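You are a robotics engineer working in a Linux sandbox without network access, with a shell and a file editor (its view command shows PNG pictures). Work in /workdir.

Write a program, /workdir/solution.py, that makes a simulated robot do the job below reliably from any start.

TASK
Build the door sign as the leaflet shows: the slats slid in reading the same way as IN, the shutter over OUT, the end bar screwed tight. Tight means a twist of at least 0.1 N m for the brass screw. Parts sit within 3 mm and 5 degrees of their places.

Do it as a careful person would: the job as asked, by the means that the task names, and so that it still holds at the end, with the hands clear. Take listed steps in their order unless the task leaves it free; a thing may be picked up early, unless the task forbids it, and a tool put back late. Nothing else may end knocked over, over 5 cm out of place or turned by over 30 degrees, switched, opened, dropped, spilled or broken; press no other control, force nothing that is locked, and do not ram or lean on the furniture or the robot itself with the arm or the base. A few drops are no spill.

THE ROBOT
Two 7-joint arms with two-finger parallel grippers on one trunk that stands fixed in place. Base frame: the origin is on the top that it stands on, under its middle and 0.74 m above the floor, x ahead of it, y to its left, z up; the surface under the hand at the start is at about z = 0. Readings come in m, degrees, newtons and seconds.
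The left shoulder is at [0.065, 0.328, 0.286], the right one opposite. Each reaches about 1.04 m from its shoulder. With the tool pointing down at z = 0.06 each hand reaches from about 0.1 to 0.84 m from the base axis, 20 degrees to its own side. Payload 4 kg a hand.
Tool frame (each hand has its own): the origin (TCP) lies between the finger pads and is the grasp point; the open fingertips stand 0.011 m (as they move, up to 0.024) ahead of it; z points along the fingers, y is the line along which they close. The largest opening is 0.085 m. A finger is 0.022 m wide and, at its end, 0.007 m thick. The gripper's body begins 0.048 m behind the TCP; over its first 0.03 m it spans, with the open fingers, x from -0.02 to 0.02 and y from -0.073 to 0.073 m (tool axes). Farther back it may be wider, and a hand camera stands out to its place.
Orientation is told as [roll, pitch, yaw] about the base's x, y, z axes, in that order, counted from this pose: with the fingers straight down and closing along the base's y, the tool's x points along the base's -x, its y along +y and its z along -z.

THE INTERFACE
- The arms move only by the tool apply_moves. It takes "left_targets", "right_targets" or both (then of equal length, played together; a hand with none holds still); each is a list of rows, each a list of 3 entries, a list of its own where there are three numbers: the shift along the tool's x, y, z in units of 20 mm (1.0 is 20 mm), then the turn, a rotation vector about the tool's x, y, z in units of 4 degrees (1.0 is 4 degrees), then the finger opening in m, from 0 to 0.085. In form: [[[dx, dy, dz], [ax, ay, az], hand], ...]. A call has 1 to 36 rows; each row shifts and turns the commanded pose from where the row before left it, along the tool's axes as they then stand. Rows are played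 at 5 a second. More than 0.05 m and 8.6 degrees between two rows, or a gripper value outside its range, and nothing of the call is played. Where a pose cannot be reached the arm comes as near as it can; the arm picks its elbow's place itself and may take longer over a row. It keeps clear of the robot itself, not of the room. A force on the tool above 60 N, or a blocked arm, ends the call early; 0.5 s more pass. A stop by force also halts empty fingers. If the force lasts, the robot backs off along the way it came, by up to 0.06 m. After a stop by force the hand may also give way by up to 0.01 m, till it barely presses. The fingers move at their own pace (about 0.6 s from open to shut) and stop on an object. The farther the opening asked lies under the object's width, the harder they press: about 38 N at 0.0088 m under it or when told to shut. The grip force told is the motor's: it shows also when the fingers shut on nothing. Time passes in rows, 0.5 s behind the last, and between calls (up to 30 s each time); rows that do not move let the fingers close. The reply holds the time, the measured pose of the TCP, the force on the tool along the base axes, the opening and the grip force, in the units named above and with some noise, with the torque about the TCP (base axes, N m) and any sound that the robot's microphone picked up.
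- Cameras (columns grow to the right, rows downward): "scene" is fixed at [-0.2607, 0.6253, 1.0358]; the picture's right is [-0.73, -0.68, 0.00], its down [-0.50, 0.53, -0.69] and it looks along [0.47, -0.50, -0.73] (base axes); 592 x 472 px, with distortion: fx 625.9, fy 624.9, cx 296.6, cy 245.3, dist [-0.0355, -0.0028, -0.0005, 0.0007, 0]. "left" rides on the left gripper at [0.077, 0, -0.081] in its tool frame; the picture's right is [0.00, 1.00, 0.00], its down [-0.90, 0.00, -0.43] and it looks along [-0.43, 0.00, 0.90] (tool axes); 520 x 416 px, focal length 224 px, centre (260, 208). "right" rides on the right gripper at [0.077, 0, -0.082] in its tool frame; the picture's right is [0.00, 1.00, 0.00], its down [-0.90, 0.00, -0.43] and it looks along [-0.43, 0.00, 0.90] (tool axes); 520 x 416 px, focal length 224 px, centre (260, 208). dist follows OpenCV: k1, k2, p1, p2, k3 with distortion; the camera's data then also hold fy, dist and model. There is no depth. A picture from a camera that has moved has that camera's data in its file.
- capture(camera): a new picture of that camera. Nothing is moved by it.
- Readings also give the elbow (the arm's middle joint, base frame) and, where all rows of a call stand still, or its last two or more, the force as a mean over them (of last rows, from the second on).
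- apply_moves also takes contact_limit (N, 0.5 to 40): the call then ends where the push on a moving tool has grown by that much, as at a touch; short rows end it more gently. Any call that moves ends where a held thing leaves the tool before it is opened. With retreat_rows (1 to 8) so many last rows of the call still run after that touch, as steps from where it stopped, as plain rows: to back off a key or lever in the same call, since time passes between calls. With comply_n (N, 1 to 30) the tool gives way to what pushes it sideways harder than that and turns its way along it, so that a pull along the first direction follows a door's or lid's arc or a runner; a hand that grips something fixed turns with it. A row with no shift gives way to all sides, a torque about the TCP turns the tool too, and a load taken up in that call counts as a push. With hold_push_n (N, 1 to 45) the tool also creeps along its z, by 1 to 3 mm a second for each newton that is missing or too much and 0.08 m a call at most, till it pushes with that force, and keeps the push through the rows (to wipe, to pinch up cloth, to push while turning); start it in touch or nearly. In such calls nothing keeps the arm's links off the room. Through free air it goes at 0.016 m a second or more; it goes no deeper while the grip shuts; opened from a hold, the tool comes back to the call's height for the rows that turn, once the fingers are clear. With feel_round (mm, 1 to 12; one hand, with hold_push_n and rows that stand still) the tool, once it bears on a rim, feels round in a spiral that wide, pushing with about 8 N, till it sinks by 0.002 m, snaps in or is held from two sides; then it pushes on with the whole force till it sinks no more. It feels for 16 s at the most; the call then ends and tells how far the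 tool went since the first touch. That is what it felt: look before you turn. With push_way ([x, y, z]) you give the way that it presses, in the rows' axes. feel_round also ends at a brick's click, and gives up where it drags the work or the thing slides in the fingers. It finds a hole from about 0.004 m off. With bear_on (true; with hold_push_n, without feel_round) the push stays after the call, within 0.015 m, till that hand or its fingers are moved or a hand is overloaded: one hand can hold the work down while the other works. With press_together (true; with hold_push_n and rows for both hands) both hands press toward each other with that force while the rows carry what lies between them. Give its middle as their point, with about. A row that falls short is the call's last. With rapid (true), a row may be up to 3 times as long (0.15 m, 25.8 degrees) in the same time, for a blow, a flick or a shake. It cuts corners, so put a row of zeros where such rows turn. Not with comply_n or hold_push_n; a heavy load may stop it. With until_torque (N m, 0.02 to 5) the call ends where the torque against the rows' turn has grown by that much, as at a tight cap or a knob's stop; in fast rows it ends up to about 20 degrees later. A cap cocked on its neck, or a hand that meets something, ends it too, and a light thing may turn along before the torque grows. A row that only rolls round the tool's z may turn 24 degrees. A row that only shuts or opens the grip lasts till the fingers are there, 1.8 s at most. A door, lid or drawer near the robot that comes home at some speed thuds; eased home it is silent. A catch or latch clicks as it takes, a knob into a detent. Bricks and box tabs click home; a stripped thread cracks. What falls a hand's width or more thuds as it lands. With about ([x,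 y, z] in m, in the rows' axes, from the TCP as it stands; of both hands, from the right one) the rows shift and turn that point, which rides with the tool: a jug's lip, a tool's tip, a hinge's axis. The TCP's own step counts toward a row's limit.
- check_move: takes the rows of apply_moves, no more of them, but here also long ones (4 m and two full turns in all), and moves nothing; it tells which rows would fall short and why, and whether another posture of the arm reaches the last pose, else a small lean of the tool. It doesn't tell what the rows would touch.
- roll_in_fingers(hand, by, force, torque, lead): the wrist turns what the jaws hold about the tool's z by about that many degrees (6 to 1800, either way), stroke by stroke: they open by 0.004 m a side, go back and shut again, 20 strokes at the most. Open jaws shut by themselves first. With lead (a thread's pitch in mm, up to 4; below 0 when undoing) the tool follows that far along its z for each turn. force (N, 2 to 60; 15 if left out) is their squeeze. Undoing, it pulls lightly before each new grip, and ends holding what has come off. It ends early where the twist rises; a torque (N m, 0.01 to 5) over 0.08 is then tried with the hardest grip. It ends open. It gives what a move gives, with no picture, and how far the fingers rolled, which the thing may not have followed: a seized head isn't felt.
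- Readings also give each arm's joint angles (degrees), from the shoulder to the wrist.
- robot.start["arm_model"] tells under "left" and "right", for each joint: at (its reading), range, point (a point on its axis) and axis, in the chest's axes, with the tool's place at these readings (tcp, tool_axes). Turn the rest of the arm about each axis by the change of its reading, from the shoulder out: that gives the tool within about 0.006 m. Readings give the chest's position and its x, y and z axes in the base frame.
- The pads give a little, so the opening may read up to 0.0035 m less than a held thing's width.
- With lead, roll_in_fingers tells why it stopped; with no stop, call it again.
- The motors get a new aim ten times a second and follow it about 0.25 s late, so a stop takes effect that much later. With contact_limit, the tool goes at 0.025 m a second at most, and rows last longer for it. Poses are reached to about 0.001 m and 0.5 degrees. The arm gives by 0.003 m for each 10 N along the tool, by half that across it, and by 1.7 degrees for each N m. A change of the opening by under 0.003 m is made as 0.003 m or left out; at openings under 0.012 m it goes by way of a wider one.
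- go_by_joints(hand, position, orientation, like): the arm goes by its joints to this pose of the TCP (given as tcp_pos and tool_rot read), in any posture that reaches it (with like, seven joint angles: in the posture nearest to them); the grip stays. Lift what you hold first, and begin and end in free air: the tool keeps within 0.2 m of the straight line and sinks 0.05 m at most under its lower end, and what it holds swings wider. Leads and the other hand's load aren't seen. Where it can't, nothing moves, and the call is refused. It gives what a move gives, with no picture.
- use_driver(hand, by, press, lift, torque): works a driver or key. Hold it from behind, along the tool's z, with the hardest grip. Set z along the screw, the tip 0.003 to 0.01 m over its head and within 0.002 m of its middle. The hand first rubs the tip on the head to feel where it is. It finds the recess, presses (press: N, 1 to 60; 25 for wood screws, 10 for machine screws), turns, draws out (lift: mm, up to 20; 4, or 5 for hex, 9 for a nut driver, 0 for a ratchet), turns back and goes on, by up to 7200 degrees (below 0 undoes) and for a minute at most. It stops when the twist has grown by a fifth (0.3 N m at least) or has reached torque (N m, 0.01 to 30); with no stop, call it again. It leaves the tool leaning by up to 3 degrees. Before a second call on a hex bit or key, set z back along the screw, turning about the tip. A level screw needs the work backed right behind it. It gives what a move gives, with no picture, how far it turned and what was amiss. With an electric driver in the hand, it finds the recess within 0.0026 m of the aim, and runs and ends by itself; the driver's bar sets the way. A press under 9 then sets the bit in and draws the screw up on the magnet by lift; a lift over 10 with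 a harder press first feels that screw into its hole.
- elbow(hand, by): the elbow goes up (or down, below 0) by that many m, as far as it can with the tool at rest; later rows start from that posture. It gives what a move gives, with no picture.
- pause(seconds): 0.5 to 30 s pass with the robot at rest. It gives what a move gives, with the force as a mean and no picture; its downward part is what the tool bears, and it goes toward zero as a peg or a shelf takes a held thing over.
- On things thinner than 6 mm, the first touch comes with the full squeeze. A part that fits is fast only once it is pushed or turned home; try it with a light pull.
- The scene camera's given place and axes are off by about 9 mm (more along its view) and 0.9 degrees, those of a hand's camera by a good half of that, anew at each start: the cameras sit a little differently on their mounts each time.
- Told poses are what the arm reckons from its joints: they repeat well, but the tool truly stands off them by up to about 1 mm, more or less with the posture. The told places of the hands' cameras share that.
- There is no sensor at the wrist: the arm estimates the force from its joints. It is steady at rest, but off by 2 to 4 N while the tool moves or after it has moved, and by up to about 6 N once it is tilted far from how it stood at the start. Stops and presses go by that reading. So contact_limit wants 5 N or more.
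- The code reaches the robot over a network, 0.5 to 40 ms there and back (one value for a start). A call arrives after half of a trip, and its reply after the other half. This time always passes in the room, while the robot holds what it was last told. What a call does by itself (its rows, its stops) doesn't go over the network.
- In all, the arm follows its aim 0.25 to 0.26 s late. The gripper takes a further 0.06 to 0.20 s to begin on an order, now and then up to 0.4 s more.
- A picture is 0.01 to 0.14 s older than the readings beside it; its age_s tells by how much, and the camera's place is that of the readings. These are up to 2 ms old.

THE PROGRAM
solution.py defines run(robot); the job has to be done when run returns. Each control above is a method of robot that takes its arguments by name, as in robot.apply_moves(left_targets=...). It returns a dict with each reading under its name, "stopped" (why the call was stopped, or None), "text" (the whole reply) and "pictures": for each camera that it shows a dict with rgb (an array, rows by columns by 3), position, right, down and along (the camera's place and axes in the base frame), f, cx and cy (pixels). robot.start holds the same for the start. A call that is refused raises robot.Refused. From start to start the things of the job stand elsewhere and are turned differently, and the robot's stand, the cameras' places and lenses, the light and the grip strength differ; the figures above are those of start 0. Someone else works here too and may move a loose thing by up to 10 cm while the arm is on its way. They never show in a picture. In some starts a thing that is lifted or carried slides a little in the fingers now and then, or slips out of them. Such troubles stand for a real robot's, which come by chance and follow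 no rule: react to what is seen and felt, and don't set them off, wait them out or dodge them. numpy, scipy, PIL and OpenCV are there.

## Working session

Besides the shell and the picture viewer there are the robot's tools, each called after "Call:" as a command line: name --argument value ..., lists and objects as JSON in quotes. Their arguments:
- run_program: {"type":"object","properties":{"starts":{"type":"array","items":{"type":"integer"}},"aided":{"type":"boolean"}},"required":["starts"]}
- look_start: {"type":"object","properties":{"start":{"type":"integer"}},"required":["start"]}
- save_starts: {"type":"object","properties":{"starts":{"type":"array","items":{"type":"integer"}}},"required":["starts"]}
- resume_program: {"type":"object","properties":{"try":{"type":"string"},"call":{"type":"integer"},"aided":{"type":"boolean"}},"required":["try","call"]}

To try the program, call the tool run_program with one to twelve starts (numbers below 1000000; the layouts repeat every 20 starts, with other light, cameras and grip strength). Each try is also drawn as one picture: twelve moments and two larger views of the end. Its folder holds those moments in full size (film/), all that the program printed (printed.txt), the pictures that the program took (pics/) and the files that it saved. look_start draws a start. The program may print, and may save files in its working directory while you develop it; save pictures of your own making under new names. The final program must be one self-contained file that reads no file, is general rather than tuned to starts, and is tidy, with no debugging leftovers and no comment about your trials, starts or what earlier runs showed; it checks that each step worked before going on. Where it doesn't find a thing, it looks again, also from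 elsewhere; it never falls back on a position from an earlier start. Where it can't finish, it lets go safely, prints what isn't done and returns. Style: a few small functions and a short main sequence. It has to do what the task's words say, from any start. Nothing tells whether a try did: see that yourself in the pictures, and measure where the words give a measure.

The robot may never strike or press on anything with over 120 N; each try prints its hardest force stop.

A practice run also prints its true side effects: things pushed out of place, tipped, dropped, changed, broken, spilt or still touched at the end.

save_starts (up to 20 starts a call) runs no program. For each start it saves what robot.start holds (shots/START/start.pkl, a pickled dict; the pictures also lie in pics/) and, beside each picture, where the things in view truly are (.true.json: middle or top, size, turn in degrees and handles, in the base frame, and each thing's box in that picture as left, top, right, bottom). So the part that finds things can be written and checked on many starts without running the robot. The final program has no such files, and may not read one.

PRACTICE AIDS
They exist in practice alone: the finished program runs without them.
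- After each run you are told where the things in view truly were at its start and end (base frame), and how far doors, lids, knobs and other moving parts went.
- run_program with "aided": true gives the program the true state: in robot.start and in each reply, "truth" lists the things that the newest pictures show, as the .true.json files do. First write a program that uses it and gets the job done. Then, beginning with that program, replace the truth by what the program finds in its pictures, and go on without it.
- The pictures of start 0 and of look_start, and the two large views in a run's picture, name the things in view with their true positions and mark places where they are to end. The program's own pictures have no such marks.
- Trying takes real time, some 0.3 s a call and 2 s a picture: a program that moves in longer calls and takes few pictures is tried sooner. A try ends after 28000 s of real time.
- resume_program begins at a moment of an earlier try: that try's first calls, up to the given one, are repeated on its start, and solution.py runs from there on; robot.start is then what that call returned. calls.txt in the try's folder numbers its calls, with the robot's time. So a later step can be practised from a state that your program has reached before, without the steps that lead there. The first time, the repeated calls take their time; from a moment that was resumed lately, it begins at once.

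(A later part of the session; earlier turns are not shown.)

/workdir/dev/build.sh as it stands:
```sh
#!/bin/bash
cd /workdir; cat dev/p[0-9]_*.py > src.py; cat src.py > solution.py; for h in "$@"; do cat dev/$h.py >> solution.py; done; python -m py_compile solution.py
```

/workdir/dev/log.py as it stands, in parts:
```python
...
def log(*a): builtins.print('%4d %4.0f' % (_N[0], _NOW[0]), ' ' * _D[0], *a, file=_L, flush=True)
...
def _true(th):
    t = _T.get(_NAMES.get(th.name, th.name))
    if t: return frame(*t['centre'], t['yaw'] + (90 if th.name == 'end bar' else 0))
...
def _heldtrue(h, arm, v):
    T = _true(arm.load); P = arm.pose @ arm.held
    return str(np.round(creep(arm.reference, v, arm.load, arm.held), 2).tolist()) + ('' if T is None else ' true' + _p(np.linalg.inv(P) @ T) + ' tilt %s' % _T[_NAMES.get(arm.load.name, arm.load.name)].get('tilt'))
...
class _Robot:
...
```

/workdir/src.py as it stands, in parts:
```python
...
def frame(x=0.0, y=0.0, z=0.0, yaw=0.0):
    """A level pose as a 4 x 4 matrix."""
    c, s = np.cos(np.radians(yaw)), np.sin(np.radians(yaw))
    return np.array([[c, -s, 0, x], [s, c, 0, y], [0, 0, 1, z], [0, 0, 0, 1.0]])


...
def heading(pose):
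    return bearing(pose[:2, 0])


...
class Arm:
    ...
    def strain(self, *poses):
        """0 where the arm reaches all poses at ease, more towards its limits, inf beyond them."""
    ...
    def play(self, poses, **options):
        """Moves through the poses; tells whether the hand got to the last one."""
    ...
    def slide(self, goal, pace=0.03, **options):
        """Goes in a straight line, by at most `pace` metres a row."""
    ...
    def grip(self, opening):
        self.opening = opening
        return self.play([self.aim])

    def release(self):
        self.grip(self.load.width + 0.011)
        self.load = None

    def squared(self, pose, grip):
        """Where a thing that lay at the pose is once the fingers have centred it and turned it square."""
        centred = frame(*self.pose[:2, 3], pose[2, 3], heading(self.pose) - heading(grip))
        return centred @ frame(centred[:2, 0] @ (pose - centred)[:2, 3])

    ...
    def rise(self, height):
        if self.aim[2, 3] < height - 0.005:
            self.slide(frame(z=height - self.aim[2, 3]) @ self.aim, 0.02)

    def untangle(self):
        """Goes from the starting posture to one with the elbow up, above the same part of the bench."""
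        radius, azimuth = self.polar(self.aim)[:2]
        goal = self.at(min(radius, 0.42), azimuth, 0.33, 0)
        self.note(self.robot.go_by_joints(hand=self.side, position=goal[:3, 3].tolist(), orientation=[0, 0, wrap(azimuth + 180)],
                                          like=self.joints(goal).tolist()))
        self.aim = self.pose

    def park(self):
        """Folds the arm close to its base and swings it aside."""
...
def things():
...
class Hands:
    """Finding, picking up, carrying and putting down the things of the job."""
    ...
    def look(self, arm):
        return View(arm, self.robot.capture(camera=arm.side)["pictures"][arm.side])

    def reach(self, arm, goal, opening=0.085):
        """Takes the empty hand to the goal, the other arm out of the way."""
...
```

View /tmp/o.png

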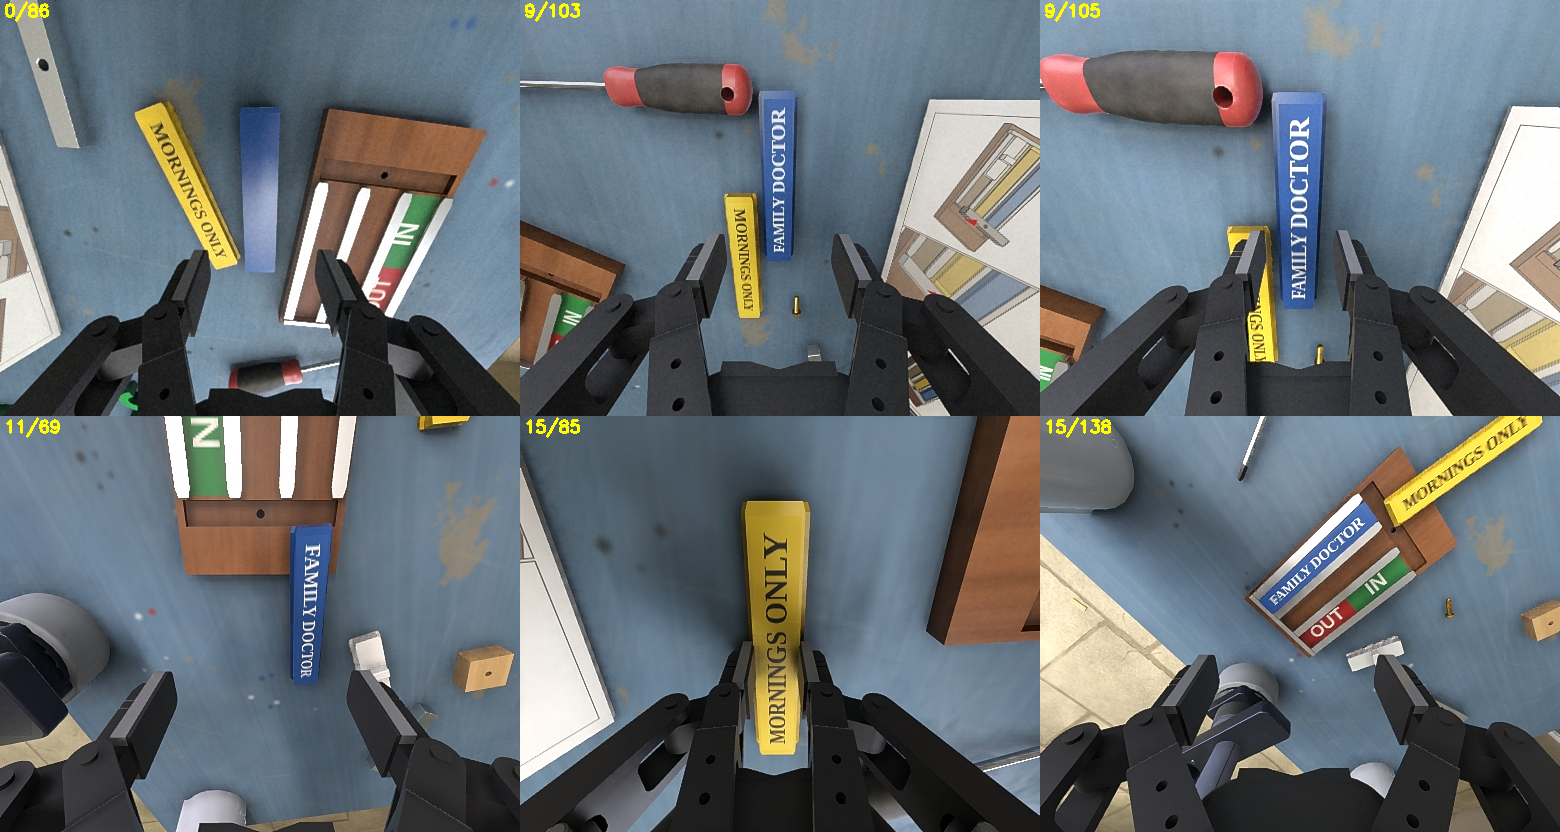

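```bash
cd /workdir; for r in runs/02[01]_start*; do echo == $r; grep -E "^ *[0-9]+ +[0-9]+ +(carry  |steady|! .*left the tool|pick -> True)" $r/log.txt | sed -E 's/\[\[.*\]\]//; s/wanted.*stopped in/DROP/; s/\(right hand.*|\(left hand.*//' | cut -c1-100 | awk '{$1="";print}' | tr '\n' ';' | sed 's/  */ /g'; echo; done
```

```text
== runs/020_start0
 179 pick -> True; 179 carry L (210.0,-66.7,16.8,-103.4); 180 ! l DROP row 5; 204 pick -> True; 204 carry L (210.0,-66.7,16.8,-103.4); 208 steady L v112 -> False true(-0.0,1.0,5.4,0.5) tilt 0; 208 carry L (478.9,202.9,0.0,90.0); 245 pick -> True; 245 carry L (253.3,-56.2,16.8,-85.3); 252 steady L v139 -> True true(0.3,0.8,5.6,0.4) tilt 0; 257 steady L v143 -> True true(-0.3,0.9,5.8,0.4) tilt 0; 261 carry L (470.2,214.8,0.0,90.0); 285 pick -> True; 285 carry L (249.2,-42.7,17.5,-84.6); 292 steady L v162 -> True true(0.0,0.8,5.1,0.3) tilt 0; 297 steady L v166 -> True true(0.1,0.4,5.3,0.6) tilt 0; 300 carry L (404.2,238.0,0.0,30.0); 304 ! l DROP row 6;
== runs/020_start11

== runs/020_start15
 256 pick -> True; 256 carry R (363.3,133.6,16.8,7.6); 261 steady R v137 -> True true(0.7,-0.8,5.8,0.9) tilt 0; 266 steady R v141 -> True true(0.8,-0.0,6.0,0.4) tilt 0;
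== runs/020_start8
 121 pick -> True; 121 carry R (369.7,45.8,16.8,-41.1); 127 steady R v59 -> False true(-0.6,-0.2,2.2,-0.4) tilt 0; 127 carry R (476.7,24.3,0.0,90.0); 148 pick -> True; 148 carry R (365.7,41.2,16.8,-40.8); 154 steady R v77 -> True true(-0.4,-0.3,5.3,-0.5) tilt 0; 159 steady R v81 -> True true(-0.6,0.2,5.1,0.0) tilt 0; 162 carry R (481.1,8.4,0.0,-90.0); 186 pick -> True; 186 carry R (341.8,63.7,17.5,-39.8); 190 steady R v100 -> True true(0.5,0.2,6.1,-0.2) tilt 0; 195 steady R v104 -> True true(0.8,0.2,5.2,0.3) tilt 0; 198 carry R (487.8,24.5,0.0,-90.0); 218 pick -> True; 218 carry R (322.7,87.5,16.2,-37.0); 220 ! r DROP row 5; 242 pick -> True; 242 carry R (322.7,87.5,16.2,-37.0); 245 steady R v139 -> False true(1.1,-0.2,2.0,0.4) tilt 1; 245 carry R (485.1,26.3,0.0,-90.0); 249 ! r DROP row 5;
== runs/021_start0
 131 pick -> True; 131 carry R (250.4,-60.8,16.8,-88.1); 135 steady R v59 -> False true(0.3,0.2,2.5,0.4) tilt 0; 135 carry R (449.9,173.2,0.0,-90.0); 154 pick -> True; 154 carry R (250.5,-61.3,16.8,-88.3); 157 ! r DROP row 6;
== runs/021_start11
 132 pick -> True; 132 carry R (243.8,-18.4,16.8,-103.7); 136 steady R v59 -> False true(0.0,-0.3,2.2,-0.4) tilt 0; 136 carry R (453.4,131.3,0.0,-90.0); 138 ! r DROP row 4;
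== runs/021_start15
 148 pick -> True; 148 carry L (362.5,134.6,16.8,8.0); 153 steady L v64 -> True true(-0.7,0.3,5.4,-0.3) tilt 0; 158 steady L v68 -> True true(-1.1,0.5,5.9,0.1) tilt 0; 217 pick -> True; 217 carry L (367.5,101.2,16.8,8.5); 222 ! l DROP row 14;
== runs/021_start3

== runs/021_start8

== runs/021_start9
 183 pick -> True; 183 carry R (179.4,135.7,16.8,58.4); 187 steady R v76 -> False true(-1.1,-0.4,2.4,-0.2) tilt 1; 187 carry R (463.6,143.3,0.0,90.0); 207 pick -> True; 207 carry R (180.3,136.3,16.8,58.5); 210 ! r DROP row 4;
```

```bash
cd /workdir; cat > dev/ex2.py <<'E'

# experiment: does the squeeze matter for how well the parts are held?
def run(robot):
    robot=_Robot(robot)
    for t in robot.start['truth']: _T[t['name']]=t
    h=Hands(robot)
    for a in h.arms: a.untangle()
    for a in h.arms: a.park()
    arm=h.arms[1]; k=0
    for th in (h.things[2],h.things[3],h.things[4]):
      for rep in range(6):
        k+=1; soft=k%2
        T=_true(th); t=_T[th.name]
        if t['tilt']>3 or t['foot_top_z'][0]>.002: log('unusable',th.name,t['tilt']); break
        P=frame(*T[:2,3],0,heading(T))
        g=min(th.grips,key=lambda g:arm.strain(P@g,P@frame(yaw=25)@g))
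        if np.isinf(arm.strain(P@g)): break
        h.reach(arm,frame(z=.06)@P@g,th.width+.014); arm.slide(frame(z=.02)@P@g)
        if not arm.slide(P@g,.005,contact_limit=8): arm.rise(.1); h.look(arm); continue
        arm.grip(th.width-.003 if soft else 0.); f=arm.reply['right_gripper_force']
        arm.load,arm.held,arm.reference=th,np.linalg.inv(arm.pose)@arm.squared(P,g),h.look(arm)
        if abs(arm.width-th.width)>.003: arm.release(); arm.rise(.1); h.look(arm); continue
        up=frame(z=.024)@arm.aim
        ok=arm.slide(up,.008) and arm.play([up@frame(.04*np.sin(a),0,0,20*np.sin(a)) for a in np.linspace(0,2*np.pi,18)[1:]]+[up])
        v=h.look(arm); t=_T[th.name]
        log('RES',th.name,'soft' if soft else 'hard','F%.0f'%f,'held' if ok else 'DROP','w%.1f'%(arm.width*1e3),_heldtrue(h,arm,v),t['foot_top_z'])
        if ok:
            arm.slide(P@g,.005,contact_limit=8); arm.release()
        arm.load=None; arm.rise(.1); h.look(arm)
E
dev/build.sh log ex2
```

```text
(no output)
```

Call:
run_program --starts '[0,5,7,8,11,17]' --aided true

```text
start 0: the program ran to its end; ended at 306 s after 224 calls; force stops 0; side effects: none; picture: runs/022_start0/film.png
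truly, at the start (base frame, m): door sign board middle [0.21, 0.083, 0.012], turned -88.0 degrees; name slat middle [0.468, 0.16, 0.006], turned -90.0 degrees; hours slat middle [0.373, 0.062, 0.006], turned 118.0 degrees; shutter middle [0.34, -0.152, 0.011], turned 117.0 degrees; end bar middle [0.478, -0.025, 0.008], turned 7.0 degrees; brass screw middle [0.382, 0.208, 0.004], turned 147.0 degrees; screw holder middle [0.418, -0.135, 0.009], turned -90.0 degrees; leaflet middle [0.632, 0.07, 0.133], turned -90.0 degrees; cross screwdriver middle [0.218, 0.29, 0.015], turned -156.0 degrees; letter c middle [0.441, 0.401, 0.008], turned -104.0 degrees; mug middle [0.65, -0.31, 0.048], turned 130.0 degrees; letter e middle [0.433, 0.48, 0.008], turned -84.0 degrees; letter i middle [0.441, 0.56, 0.008], turned -110.0 degrees
truly, at the end (base frame, m): door sign board middle [0.21, 0.083, 0.012], turned -88.0 degrees; name slat middle [0.468, 0.16, 0.006], turned -90.0 degrees; hours slat middle [0.379, 0.062, 0.006], turned 119.0 degrees; shutter middle [0.341, -0.153, 0.011], turned 117.0 degrees; end bar middle [0.483, -0.025, 0.008], turned 7.0 degrees; brass screw middle [0.382, 0.208, 0.004], turned 147.0 degrees; screw holder middle [0.418, -0.135, 0.009], turned -90.0 degrees; cross screwdriver middle [0.218, 0.29, 0.015], turned -156.0 degrees; leaflet middle [0.632, 0.07, 0.133], turned -90.0 degrees; name board middle [0.298, 0.68, 0.013], turned -90.0 degrees; mug middle [0.65, -0.31, 0.048], turned 130.0 degrees; letter e middle [0.433, 0.48, 0.008], turned -84.0 degrees; letter i middle [0.441, 0.56, 0.008], turned -110.0 degrees; letter a middle [0.433, 0.64, 0.008], turned -80.0 degrees; letter c middle [0.441, 0.401, 0.008], turned -104.0 degrees

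start 5: the program ran to its end; ended at 297 s after 219 calls; force stops 0; side effects: none; picture: runs/022_start5/film.png
truly, at the start (base frame, m): door sign board middle [0.158, -0.128, 0.012], turned -79.0 degrees; name slat middle [0.373, 0.074, 0.006], turned -101.0 degrees; hours slat middle [0.189, 0.079, 0.006], turned -46.0 degrees; shutter middle [0.356, -0.141, 0.011], turned -113.0 degrees; end bar middle [0.428, -0.329, 0.008], turned 137.0 degrees; brass screw middle [0.222, -0.299, 0.004], turned 21.0 degrees; leaflet middle [0.568, 0.035, 0.133], turned -93.0 degrees; screw holder middle [0.368, -0.235, 0.009], turned -90.0 degrees; mug middle [0.6, -0.41, 0.048], turned 130.0 degrees; cross screwdriver middle [0.221, 0.203, 0.015], turned 174.0 degrees; letter c middle [0.391, 0.301, 0.008], turned -104.0 degrees
truly, at the end (base frame, m): door sign board middle [0.158, -0.128, 0.012], turned -79.0 degrees; name slat middle [0.373, 0.074, 0.006], turned -101.0 degrees; hours slat middle [0.163, 0.104, 0.006], turned -67.0 degrees; shutter middle [0.356, -0.141, 0.011], turned -113.0 degrees; end bar middle [0.452, -0.319, 0.008], turned 124.0 degrees; brass screw middle [0.222, -0.299, 0.004], turned 21.0 degrees; screw holder middle [0.368, -0.235, 0.009], turned -90.0 degrees; leaflet middle [0.568, 0.035, 0.133], turned -93.0 degrees; name board middle [0.248, 0.58, 0.013], turned -90.0 degrees; cross screwdriver middle [0.221, 0.203, 0.015], turned 174.0 degrees; mug middle [0.6, -0.41, 0.048], turned 130.0 degrees; letter a middle [0.383, 0.54, 0.008], turned -80.0 degrees; letter i middle [0.391, 0.46, 0.008], turned -110.0 degrees; letter e middle [0.383, 0.38, 0.008], turned -84.0 degrees; letter m middle [0.391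, 0.62, 0.008], turned -95.0 degrees; letter s middle [0.383, 0.7, 0.008], turned -75.0 degrees

start 7: the program ran to its end; ended at 215 s after 150 calls; force stops 0; side effects: none; picture: runs/022_start7/film.png
truly, at the start (base frame, m): door sign board middle [0.194, 0.005, 0.012], turned -113.0 degrees; name slat middle [0.408, 0.035, 0.006], turned -92.0 degrees; hours slat middle [0.355, -0.053, 0.006], turned -90.0 degrees; shutter middle [0.463, -0.299, 0.011], turned -94.0 degrees; end bar middle [0.159, -0.2, 0.008], turned 15.0 degrees; brass screw middle [0.329, -0.178, 0.004], turned 157.0 degrees; leaflet middle [0.582, -0.03, 0.133], turned -90.0 degrees; mug middle [0.6, -0.41, 0.048], turned 130.0 degrees; screw holder middle [0.368, -0.235, 0.009], turned -90.0 degrees; letter c middle [0.391, 0.301, 0.008], turned -104.0 degrees; cross screwdriver middle [0.231, 0.215, 0.015], turned 158.0 degrees; letter e middle [0.383, 0.38, 0.008], turned -84.0 degrees; insulating tape middle [0.61, 0.41, 0.01], turned 90.0 degrees
truly, at the end (base frame, m): door sign board middle [0.194, 0.005, 0.012], turned -113.0 degrees; name slat middle [0.408, 0.035, 0.006], turned -92.0 degrees; hours slat middle [0.343, -0.055, 0.006], turned -90.0 degrees; shutter middle [0.426, -0.23, 0.011], turned -96.0 degrees; end bar middle [0.159, -0.2, 0.008], turned 15.0 degrees; brass screw middle [0.329, -0.178, 0.004], turned 157.0 degrees; screw holder middle [0.368, -0.235, 0.009], turned -90.0 degrees; leaflet middle [0.582, -0.03, 0.133], turned -90.0 degrees; name board middle [0.248, 0.58, 0.013], turned -90.0 degrees; letter i middle [0.391, 0.46, 0.008], turned -110.0 degrees; cross screwdriver middle [0.231, 0.215, 0.015], turned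 158.0 degrees; letter e middle [0.383, 0.38, 0.008], turned -84.0 degrees; letter c middle [0.391, 0.301, 0.008], turned -104.0 degrees

start 8: the program ran to its end; ended at 130 s after 82 calls; force stops 0; side effects: none; picture: runs/022_start8/film.png
truly, at the start (base frame, m): door sign board middle [0.237, 0.114, 0.012], turned -44.0 degrees; name slat middle [0.489, 0.055, 0.006], turned 87.0 degrees; hours slat middle [0.431, 0.213, 0.006], turned -93.0 degrees; shutter middle [0.178, -0.135, 0.011], turned 107.0 degrees; end bar middle [0.327, -0.24, 0.008], turned -143.0 degrees; brass screw middle [0.404, -0.043, 0.004], turned -77.0 degrees; leaflet middle [0.635, 0.096, 0.133], turned -90.0 degrees; letter c middle [0.441, 0.401, 0.008], turned -104.0 degrees; screw holder middle [0.418, -0.135, 0.009], turned -90.0 degrees; cross screwdriver middle [0.268, 0.346, 0.015], turned -145.0 degrees; letter e middle [0.433, 0.48, 0.008], turned -84.0 degrees; letter i middle [0.441, 0.56, 0.008], turned -110.0 degrees; insulating tape middle [0.66, 0.51, 0.01], turned 90.0 degrees; mug middle [0.65, -0.31, 0.048], turned 130.0 degrees
truly, at the end (base frame, m): door sign board middle [0.237, 0.114, 0.012], turned -44.0 degrees; name slat middle [0.489, 0.055, 0.006], turned 87.0 degrees; hours slat middle [0.44, 0.21, 0.006], turned -93.0 degrees; shutter middle [0.178, -0.135, 0.011], turned 107.0 degrees; end bar middle [0.327, -0.24, 0.008], turned -143.0 degrees; brass screw middle [0.404, -0.043, 0.004], turned -77.0 degrees; letter c middle [0.441, 0.401, 0.008], turned -104.0 degrees; leaflet middle [0.635, 0.096, 0.133], turned -90.0 degrees; cross screwdriver middle [0.268, 0.346, 0.015], turned -145.0 degrees; letter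 e middle [0.433, 0.48, 0.008], turned -84.0 degrees; screw holder middle [0.418, -0.135, 0.009], turned -90.0 degrees; name board middle [0.298, 0.68, 0.013], turned -90.0 degrees; letter i middle [0.441, 0.56, 0.008], turned -110.0 degrees; insulating tape middle [0.66, 0.51, 0.01], turned 90.0 degrees

start 11: the program ran to its end; ended at 211 s after 148 calls; force stops 0; side effects: none; picture: runs/022_start11/film.png
truly, at the start (base frame, m): door sign board middle [0.243, 0.131, 0.012], turned -104.0 degrees; name slat middle [0.462, 0.129, 0.006], turned -86.0 degrees; hours slat middle [0.373, 0.165, 0.006], turned -99.0 degrees; shutter middle [0.307, -0.108, 0.011], turned -82.0 degrees; end bar middle [0.335, -0.227, 0.008], turned 145.0 degrees; brass screw middle [0.543, -0.194, 0.004], turned 66.0 degrees; cross screwdriver middle [0.381, 0.303, 0.015], turned 178.0 degrees; screw holder middle [0.418, -0.135, 0.009], turned -90.0 degrees; letter c middle [0.441, 0.401, 0.008], turned -104.0 degrees; leaflet middle [0.623, 0.075, 0.133], turned -92.0 degrees; letter e middle [0.433, 0.48, 0.008], turned -84.0 degrees; letter i middle [0.441, 0.56, 0.008], turned -110.0 degrees; mug middle [0.65, -0.31, 0.048], turned 130.0 degrees; insulating tape middle [0.66, 0.51, 0.01], turned 90.0 degrees
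truly, at the end (base frame, m): door sign board middle [0.243, 0.131, 0.012], turned -104.0 degrees; name slat middle [0.462, 0.129, 0.006], turned -86.0 degrees; hours slat middle [0.37, 0.126, 0.006], turned -80.0 degrees; shutter middle [0.306, -0.103, 0.011], turned -85.0 degrees; end bar middle [0.335, -0.227, 0.008], turned 145.0 degrees; brass screw middle [0.543, -0.194, 0.004], turned 66.0 degrees; screw holder middle [0.418, -0.135, 0.009], turned -90.0 degrees; leaflet middle [0.623, 0.075, 0.133], turned -92.0 degrees; name board middle [0.298, 0.68, 0.013], turned -90.0 degrees; mug middle [0.65, -0.31, 0.048], turned 130.0 degrees; cross screwdriver middle [0.381, 0.303, 0.015], turned 178.0 degrees; letter e middle [0.433, 0.48, 0.008], turned -84.0 degrees; letter i middle [0.441, 0.56, 0.008], turned -110.0 degrees; letter a middle [0.433, 0.64, 0.008], turned -80.0 degrees; letter c middle [0.441, 0.401, 0.008], turned -104.0 degrees

start 17: the program ran to its end; ended at 304 s after 221 calls; force stops 0; side effects: none; picture: runs/022_start17/film.png
truly, at the start (base frame, m): door sign board middle [0.213, 0.015, 0.012], turned 95.0 degrees; name slat middle [0.412, 0.131, 0.006], turned -94.0 degrees; hours slat middle [0.336, 0.038, 0.006], turned -92.0 degrees; shutter middle [0.485, -0.266, 0.011], turned -92.0 degrees; end bar middle [0.422, -0.042, 0.008], turned -178.0 degrees; brass screw middle [0.19, -0.214, 0.004], turned -155.0 degrees; leaflet middle [0.565, 0.085, 0.133], turned -86.0 degrees; screw holder middle [0.368, -0.185, 0.009], turned -90.0 degrees; letter c middle [0.391, 0.351, 0.008], turned -104.0 degrees; cross screwdriver middle [0.278, 0.261, 0.015], turned 177.0 degrees; letter e middle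 [0.383, 0.43, 0.008], turned -84.0 degrees; mug middle [0.6, -0.36, 0.048], turned 130.0 degrees; insulating tape middle [0.61, 0.46, 0.01], turned 90.0 degrees; letter i middle [0.391, 0.51, 0.008], turned -110.0 degrees
truly, at the end (base frame, m): door sign board middle [0.213, 0.015, 0.012], turned 95.0 degrees; name slat middle [0.412, 0.131, 0.006], turned -94.0 degrees; hours slat middle [0.334, 0.039, 0.006], turned -93.0 degrees; shutter middle [0.487, -0.265, 0.011], turned -92.0 degrees; end bar middle [0.423, -0.041, 0.008], turned -178.0 degrees; brass screw middle [0.19, -0.214, 0.004], turned -155.0 degrees; mug middle [0.6, -0.36, 0.048], turned 130.0 degrees; screw holder middle [0.368, -0.185, 0.009], turned -90.0 degrees; name board middle [0.248, 0.63, 0.013], turned -90.0 degrees; leaflet middle [0.565, 0.085, 0.133], turned -86.0 degrees; letter e middle [0.383, 0.43, 0.008], turned -84.0 degrees; letter i middle [0.391, 0.51, 0.008], turned -110.0 degrees; letter a middle [0.383, 0.59, 0.008], turned -80.0 degrees; cross screwdriver middle [0.278, 0.261, 0.015], turned 177.0 degrees; letter c middle [0.391, 0.351, 0.008], turned -104.0 degrees
```

```bash
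cd /workdir; for r in runs/022_start*; do echo == $r; grep -E "RES|unusable|Error" $r/log.txt | cut -c11-200; done
```

```text
== runs/022_start0
 RES hours slat soft F18 held w24.9 [[0.0, 0.96], [0.0, 0.99], [0.0, 0.98], [0.0, 0.99], [0.0, 0.37]] true(0.0,-0.3,5.7,0.0) tilt 0 [0.024, 0.036]
 RES hours slat hard F37 held w24.9 [[0.0, 0.96], [0.0, 0.99], [0.0, 0.98], [0.0, 0.99], [8.0, 0.39]] true(0.3,-0.6,5.9,-0.2) tilt 0 [0.024, 0.035]
 RES hours slat soft F19 held w24.9 [[0.0, 0.97], [0.0, 0.99], [0.0, 0.99], [0.0, 0.99], [8.0, 0.33]] true(-0.3,0.2,5.5,-0.4) tilt 0 [0.024, 0.035]
 RES hours slat hard F37 held w24.9 [[0.0, 0.97], [0.0, 0.99], [0.0, 0.98], [0.0, 0.99], [8.0, 0.46]] true(-0.4,-0.1,6.0,-0.3) tilt 0 [0.024, 0.036]
 RES hours slat soft F19 held w24.9 [[0.0, 0.97], [0.0, 0.99], [0.0, 0.98], [0.0, 0.99], [8.0, 0.58]] true(-0.2,-0.2,5.7,-0.3) tilt 0 [0.024, 0.036]
 RES hours slat hard F38 DROP w0.0 [[-8.0, 0.18], [6.75, 0.47], [-8.0, -0.12], [-0.5, 0.56], [8.0, 0.6]] true(-1.0,0.6,-17.8,1.0) tilt 0 [0.0, 0.011]
 RES end bar soft F19 held w17.1 [[0.0, 0.93], [4.0, 0.36], [0.0, 0.96], [-5.75, 0.11], [0.25, 0.91]] true(0.9,-0.2,8.4,-0.3) tilt 0 [0.023, 0.04]
 RES end bar hard F38 held w16.8 [[0.0, 0.94], [1.0, 0.12], [0.0, 0.96], [3.0, 0.14], [0.5, 0.49]] true(0.0,-0.1,8.0,-0.2) tilt 0 [0.024, 0.04]
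 RES end bar soft F19 held w16.8 [[0.25, 0.91], [-1.25, 0.14], [0.0, 0.95], [-3.0, 0.2], [-4.75, 0.22]] true(-0.0,0.1,8.0,-0.1) tilt 0 [0.024, 0.04]
 RES end bar hard F38 held w16.8 [[0.0, 0.91], [-3.0, 0.26], [0.0, 0.96], [5.75, 0.2], [0.25, 0.75]] true(0.5,-0.3,7.3,-0.2) tilt 0 [0.024, 0.041]
 RES end bar soft F20 held w16.8 [[0.0, 0.93], [-7.25, 0.21], [0.0, 0.96], [-1.0, 0.17], [0.5, 0.16]] true(0.4,0.1,8.1,-0.2) tilt 0 [0.024, 0.04]
 RES end bar hard F38 held w16.8 [[0.0, 0.91], [-2.0, 0.25], [0.0, 0.96], [8.0, 0.15], [0.5, 0.57]] true(0.3,0.0,8.2,-0.1) tilt 0 [0.023, 0.04]
 RES shutter soft F17 held w24.9 [[0.0, 0.99], [0.0, 0.89], [0.0, 0.97], [0.0, 0.32], [0.0, 0.96]] true(0.2,-0.1,10.7,-0.1) tilt 0 [0.024, 0.045]
 RES shutter hard F38 held w24.9 [[0.0, 0.98], [0.0, 0.79], [0.0, 0.95], [-0.25, 0.33], [0.0, 0.96]] true(0.5,-0.3,10.2,0.0) tilt 0 [0.025, 0.046]
 RES shutter soft F18 held w24.9 [[0.0, 0.98], [0.0, 0.84], [0.0, 0.95], [0.0, 0.42], [0.0, 0.97]] true(-0.0,0.1,10.1,-0.3) tilt 0 [0.024, 0.045]
 RES shutter hard F38 held w24.9 [[-0.5, 0.97], [0.0, 0.8], [-0.25, 0.92], [0.25, 0.28], [-0.25, 0.94]] true(0.5,-0.0,9.9,-0.2) tilt 0 [0.024, 0.045]
 RES shutter soft F18 held w23.5 [[-6.0, 0.96], [-7.25, 0.71], [5.25, 0.67], [0.0, 0.3], [-3.75, 0.93]] true(0.8,0.5,5.5,0.0) tilt 3 [0.018, 0.042]
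 RES shutter hard F38 held w24.9 [[-0.25, 0.98], [-0.5, 0.77], [-0.25, 0.83], [0.0, 0.39], [0.0, 0.93]] true(0.6,-0.6,9.9,-0.1) tilt 0 [0.024, 0.045]
== runs/022_start11
 RES hours slat soft F17 held w25.2 [[0.0, 1.0], [0.0, 1.0], [0.0, 1.0], [0.0, 1.0], [0.0, 0.99]] true(0.1,-0.3,5.7,0.1) tilt 0 [0.023, 0.035]
 RES hours slat hard F36 DROP w0.0 [[-6.0, -0.01], [2.0, 0.68], [-8.0, -0.3], [6.25, 0.37], [-2.25, 0.19]] true(10.6,3.7,-18.5,5.1) tilt 0 [0.0, 0.011]
 RES hours slat soft F17 held w25.2 [[0.0, 1.0], [0.0, 1.0], [0.0, 1.0], [0.0, 1.0], [0.0, 0.99]] true(0.5,0.6,5.2,0.7) tilt 0 [0.023, 0.035]
 RES hours slat hard F36 held w25.2 [[0.0, 0.98], [0.0, 1.0], [0.0, 1.0], [0.0, 1.0], [0.0, 0.99]] true(-0.1,-0.2,5.9,0.7) tilt 0 [0.024, 0.035]
 RES hours slat soft F17 DROP w21.2 [[-8.0, -0.0], [4.5, 0.06], [1.5, 0.6], [5.75, 0.21], [1.75, 0.24]] true(-11.7,3.5,-19.4,-5.7) tilt 0 [0.0, 0.011]
 RES hours slat hard F36 held w25.2 [[0.0, 1.0], [0.0, 1.0], [0.0, 1.0], [0.0, 1.0], [0.0, 0.98]] true(0.9,-0.1,5.9,-0.1) tilt 0 [0.024, 0.035]
 RES shutter hard F36 held w24.8 [[0.0, 0.91], [0.0, 0.87], [0.0, 0.98], [0.0, 0.95], [0.0, 0.99]] true(-0.1,0.3,10.6,-0.0) tilt 0 [0.023, 0.045]
 RES shutter soft F17 held w24.8 [[0.0, 0.92], [0.0, 0.92], [0.0, 0.93], [0.0, 0.94], [0.0, 0.99]] true(0.0,-0.5,10.9,-0.0) tilt 0 [0.024, 0.045]
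 RES shutter hard F36 held w24.8 [[0.0, 0.95], [0.0, 0.9], [0.0, 0.91], [0.0, 0.96], [0.0, 0.99]] true(0.3,0.3,11.0,-0.1) tilt 0 [0.024, 0.045]
 RES shutter soft F17 DROP w22.4 [[2.0, 0.25], [4.25, 0.29], [-4.75, 0.28], [-3.75, -0.09], [7.25, 0.06]] true(-39.1,13.0,-13.2,-20.8) tilt 0 [0.0, 0.021]
 RES shutter hard F35 held w25.2 [[0.5, 0.74], [0.0, 0.87], [0.0, 0.95], [0.0, 0.94], [0.0, 0.99]] true(0.0,-0.9,9.8,-0.0) tilt 0 [0.024, 0.045]
 RES shutter soft F21 held w25.2 [[0.25, 0.88], [0.0, 0.9], [0.0, 0.93], [0.0, 0.95], [0.0, 0.99]] true(-0.4,0.3,10.9,-0.3) tilt 0 [0.023, 0.044]
== runs/022_start17
 RES hours slat soft F17 DROP w21.7 [[-1.5, 0.45], [1.75, 0.55], [3.75, 0.45], [-4.0, 0.39], [4.25, 0.32]] true(-1.0,-1.8,-17.7,-0.9) tilt 0 [0.0, 0.011]
 RES hours slat hard F43 held w24.8 [[-0.25, 0.96], [0.0, 1.0], [0.0, 0.99], [0.0, 0.98], [0.0, 0.98]] true(0.1,0.0,6.0,0.7) tilt 0 [0.024, 0.035]
 RES hours slat soft F16 held w24.8 [[0.0, 0.98], [0.0, 1.0], [0.0, 0.99], [0.0, 0.99], [0.0, 0.98]] true(0.5,-0.2,5.7,-0.0) tilt 0 [0.023, 0.035]
 RES hours slat hard F42 held w24.8 [[0.0, 0.91], [-2.5, 0.99], [-3.5, 0.96], [-3.75, 0.98], [-3.75, 0.97]] true(-0.8,0.4,3.5,-0.2) tilt 0 [0.021, 0.032]
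 RES hours slat soft F16 held w24.8 [[0.25, 0.9], [0.0, 0.99], [0.0, 0.99], [0.0, 0.99], [0.0, 0.98]] true(-0.3,0.6,5.1,0.0) tilt 0 [0.024, 0.035]
 RES hours slat hard F43 held w24.8 [[0.25, 0.93], [-2.25, 0.98], [-3.5, 0.96], [-4.0, 0.97], [-4.0, 0.96]] true(0.4,0.3,3.4,-0.1) tilt 0 [0.021, 0.032]
 RES end bar soft F17 held w16.8 [[0.25, 0.92], [1.0, 0.22], [0.0, 0.97], [0.25, 0.44], [0.25, 0.96]] true(-0.7,-0.1,7.8,0.0) tilt 0 [0.024, 0.041]
 RES end bar hard F43 held w16.8 [[0.0, 0.98], [0.0, 0.24], [0.25, 0.96], [7.0, 0.32], [0.25, 0.97]] true(-0.0,-0.1,7.7,-0.0) tilt 0 [0.024, 0.04]
 RES end bar soft F17 DROP w13.6 [[8.0, 0.2], [-8.0, 0.19], [-1.75, -0.08], [-8.0, 0.16], [1.75, 0.15]] true(-1.5,0.9,-16.5,-0.0) tilt 0 [0.0, 0.016]
 RES end bar hard F43 held w17.1 [[0.0, 0.97], [0.5, 0.25], [0.0, 0.97], [-5.75, 0.28], [0.0, 0.97]] true(-0.2,-0.5,7.9,-0.4) tilt 1 [0.023, 0.04]
 RES end bar soft F17 held w17.1 [[0.0, 0.99], [2.5, 0.23], [0.0, 0.98], [0.0, 0.35], [0.0, 0.97]] true(-0.9,0.2,7.7,-0.2) tilt 0 [0.024, 0.041]
 RES end bar hard F43 held w16.8 [[0.0, 0.99], [-4.75, 0.32], [0.0, 0.97], [2.75, 0.3], [0.0, 0.97]] true(-0.1,-0.1,8.1,0.1) tilt 1 [0.024, 0.04]
 RES shutter soft F16 held w24.8 [[-0.25, 1.0], [0.5, 0.92], [0.0, 0.96], [0.5, 0.73], [0.0, 0.93]] true(-0.3,-0.3,10.2,-0.1) tilt 0 [0.024, 0.045]
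 RES shutter hard F43 held w24.8 [[-0.25, 0.99], [0.5, 0.92], [0.0, 0.94], [0.5, 0.7], [0.0, 0.91]] true(-0.4,0.1,10.2,-0.2) tilt 0 [0.024, 0.045]
 RES shutter soft F20 held w24.8 [[0.0, 1.0], [-0.25, 0.97], [0.25, 0.9], [0.75, 0.66], [0.0, 0.94]] true(-0.2,-0.3,10.7,-0.1) tilt 0 [0.024, 0.046]
 RES shutter hard F43 held w24.8 [[0.0, 1.0], [-0.25, 0.94], [0.0, 0.95], [-0.25, 0.72], [0.0, 0.9]] true(0.5,-0.4,10.9,-0.1) tilt 0 [0.024, 0.045]
 RES shutter soft F17 held w24.8 [[0.25, 0.99], [-0.25, 0.87], [0.0, 0.94], [0.25, 0.44], [0.0, 0.93]] true(-0.8,-0.3,10.8,-0.3) tilt 0 [0.024, 0.045]
 RES shutter hard F42 held w24.8 [[-5.0, 0.99], [-4.25, 0.78], [-4.25, 0.91], [2.75, 0.35], [-2.5, 0.93]] true(-0.7,-0.3,7.3,0.0) tilt 0 [0.02, 0.041]
== runs/022_start5
 RES hours slat soft F18 held w24.9 [[0.0, 0.97], [0.0, 1.0], [0.0, 0.98], [0.0, 0.99], [0.0, 0.97]] true(-0.0,0.4,5.3,-0.3) tilt 0 [0.025, 0.036]
 RES hours slat hard F24 DROP w0.0 [[8.0, 0.09], [2.0, 0.34], [5.75, -0.26], [8.0, 0.33], [-4.0, 0.31]] true(-12.1,0.9,-18.3,-7.9) tilt 0 [0.0, 0.011]
 RES hours slat soft F18 held w24.9 [[0.0, 0.97], [0.0, 0.99], [0.0, 0.99], [0.0, 0.98], [0.0, 0.94]] true(-0.6,0.0,5.7,-0.3) tilt 0 [0.023, 0.035]
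 RES hours slat hard F24 held w24.9 [[0.0, 0.98], [0.0, 0.99], [0.0, 0.98], [0.0, 0.99], [0.0, 0.97]] true(0.3,0.7,5.3,0.0) tilt 0 [0.024, 0.036]
 RES hours slat soft F18 held w24.9 [[0.0, 0.98], [0.0, 0.99], [0.0, 0.99], [0.0, 0.98], [0.0, 0.96]] true(0.8,0.4,5.7,-0.3) tilt 0 [0.024, 0.035]
 RES hours slat hard F24 held w24.9 [[0.0, 0.98], [0.0, 0.99], [0.0, 0.99], [0.0, 0.98], [0.0, 0.96]] true(0.2,0.3,4.9,-0.2) tilt 0 [0.024, 0.035]
 RES end bar soft F17 held w17.2 [[0.0, 0.94], [1.0, 0.18], [0.0, 0.95], [3.25, 0.27], [0.0, 0.91]] true(-0.1,-0.4,7.9,-0.3) tilt 0 [0.024, 0.04]
 RES end bar hard F24 held w16.7 [[0.0, 0.94], [-1.25, 0.21], [0.0, 0.95], [-5.25, 0.3], [0.0, 0.91]] true(-0.4,-0.3,8.1,-0.2) tilt 0 [0.024, 0.04]
 RES end bar soft F16 DROP w13.6 [[8.0, 0.62], [-0.25, 0.13], [2.25, -0.08], [-1.25, 0.33], [8.0, 0.27]] true(8.8,12.6,-16.7,5.3) tilt 0 [0.0, 0.016]
 RES end bar hard F24 held w17.2 [[0.0, 0.92], [3.75, 0.31], [0.0, 0.96], [-2.0, 0.39], [0.0, 0.95]] true(0.7,-0.6,7.4,0.1) tilt 0 [0.024, 0.04]
 RES end bar soft F17 held w16.7 [[0.0, 0.95], [-5.0, 0.28], [0.0, 0.95], [-0.5, 0.47], [0.0, 0.94]] true(0.2,-0.2,8.2,-0.0) tilt 0 [0.024, 0.04]
 RES end bar hard F23 held w16.7 [[-0.75, 0.87], [-0.5, 0.26], [-2.25, 0.94], [-5.5, 0.36], [-2.5, 0.93]] true(0.1,0.1,5.6,-0.2) tilt 0 [0.022, 0.039]
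 RES shutter soft F18 held w24.9 [[0.0, 0.9], [8.0, 0.24], [0.0, 0.83], [0.0, 0.91], [0.0, 0.96]] true(-0.9,-0.2,10.3,-0.2) tilt 0 [0.025, 0.046]
 RES shutter hard F24 DROP w0.0 [[-8.0, 0.49], [4.5, 0.25], [-7.5, 0.18], [8.0, 0.07], [-8.0, 0.13]] true(-0.1,0.5,-13.7,-0.2) tilt 0 [0.0, 0.021]
 RES shutter soft F18 held w24.9 [[0.0, 0.86], [0.0, 0.37], [-0.25, 0.8], [0.0, 0.91], [0.0, 0.96]] true(0.1,0.4,11.1,-0.0) tilt 0 [0.024, 0.045]
 RES shutter hard F24 held w24.9 [[0.0, 0.92], [0.0, 0.37], [0.0, 0.76], [0.0, 0.87], [0.0, 0.96]] true(-0.1,0.0,10.4,-0.1) tilt 0 [0.023, 0.045]
 RES shutter soft F18 held w24.9 [[-0.25, 0.78], [0.0, 0.29], [0.0, 0.69], [0.0, 0.9], [0.0, 0.96]] true(0.5,-0.3,10.1,-0.1) tilt 0 [0.024, 0.045]
 RES shutter hard F23 held w25.3 [[0.0, 0.82], [0.75, 0.28], [0.0, 0.73], [0.0, 0.88], [0.0, 0.95]] true(0.2,0.1,10.9,-0.1) tilt 0 [0.024, 0.045]
== runs/022_start7
 RES hours slat soft F19 held w24.8 [[0.0, 1.0], [0.0, 1.0], [0.0, 0.99], [0.0, 1.0], [0.0, 0.99]] true(-0.6,0.1,5.8,-0.4) tilt 0 [0.024, 0.035]
 RES hours slat hard F41 held w24.8 [[0.0, 0.99], [0.0, 1.0], [0.0, 1.0], [0.0, 0.99], [0.0, 0.99]] true(-0.5,0.4,5.1,-0.1) tilt 0 [0.024, 0.035]
 RES hours slat soft F19 held w24.8 [[0.0, 0.99], [0.0, 1.0], [0.0, 1.0], [0.0, 0.99], [0.0, 0.98]] true(-0.3,0.7,5.3,-0.3) tilt 0 [0.023, 0.035]
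 RES hours slat hard F41 held w24.8 [[0.0, 0.99], [0.0, 1.0], [0.0, 1.0], [0.0, 1.0], [0.0, 0.98]] true(0.2,0.2,5.3,-0.4) tilt 0 [0.024, 0.035]
 RES hours slat soft F19 held w24.8 [[0.0, 0.99], [0.0, 1.0], [0.0, 1.0], [0.0, 0.99], [0.0, 0.97]] true(0.2,-0.2,5.7,-0.2) tilt 0 [0.024, 0.036]
 RES hours slat hard F41 held w24.8 [[0.0, 0.99], [0.0, 1.0], [0.0, 1.0], [0.0, 1.0], [0.0, 0.92]] true(0.8,0.7,5.1,-0.2) tilt 0 [0.024, 0.035]
 RES shutter soft F19 held w25.3 [[0.0, 0.99], [0.0, 0.99], [0.0, 0.98], [0.25, 0.81], [0.25, 0.93]] true(1.6,0.1,11.2,0.5) tilt 0 [0.024, 0.045]
 RES shutter hard F41 held w25.3 [[0.0, 1.0], [0.0, 0.98], [0.0, 0.92], [0.0, 0.78], [0.0, 0.94]] true(-0.3,0.3,10.0,-0.4) tilt 0 [0.024, 0.045]
 RES shutter soft F18 held w25.3 [[0.0, 1.0], [0.0, 0.98], [0.0, 0.96], [0.25, 0.74], [0.0, 0.95]] true(0.2,1.0,10.2,-0.1) tilt 0 [0.024, 0.045]
 RES shutter hard F41 held w25.3 [[0.0, 1.0], [0.0, 0.98], [0.0, 0.9], [0.75, 0.68], [0.0, 0.93]] true(-0.6,-0.0,10.0,0.7) tilt 0 [0.024, 0.045]
 RES shutter soft F19 held w24.8 [[0.0, 0.99], [0.0, 0.99], [0.0, 0.82], [0.0, 0.56], [0.0, 0.91]] true(0.7,0.4,11.0,0.0) tilt 0 [0.024, 0.045]
== runs/022_start8
 RES hours slat soft F19 held w24.8 [[0.0, 0.98], [0.0, 1.0], [0.0, 0.99], [0.0, 0.99], [0.0, 0.99]] true(-0.1,0.3,5.7,-0.0) tilt 0 [0.023, 0.035]
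 RES hours slat hard F34 held w24.8 [[0.0, 0.98], [0.0, 1.0], [0.0, 0.99], [0.0, 0.99], [-0.25, 0.99]] true(-0.0,-0.0,5.0,-0.1) tilt 0 [0.024, 0.035]
 RES hours slat soft F20 held w24.8 [[0.25, 0.98], [0.0, 1.0], [0.0, 0.99], [0.0, 0.99], [0.0, 0.99]] true(-1.1,-0.2,5.8,-0.2) tilt 0 [0.024, 0.035]
 RES hours slat hard F34 held w24.8 [[0.0, 0.99], [0.0, 1.0], [0.0, 0.99], [0.0, 0.99], [-0.25, 0.99]] true(-0.1,0.8,5.5,-0.1) tilt 0 [0.023, 0.035]
 RES hours slat soft F19 held w24.8 [[0.25, 0.98], [0.0, 1.0], [0.0, 0.99], [0.0, 0.99], [0.0, 0.99]] true(-0.5,-0.1,5.1,-0.1) tilt 0 [0.025, 0.036]
 RES hours slat hard F34 held w24.8 [[0.0, 0.99], [0.0, 1.0], [0.0, 0.99], [0.0, 0.99], [0.0, 0.99]] true(0.6,0.2,5.4,-0.1) tilt 0 [0.024, 0.035]
```

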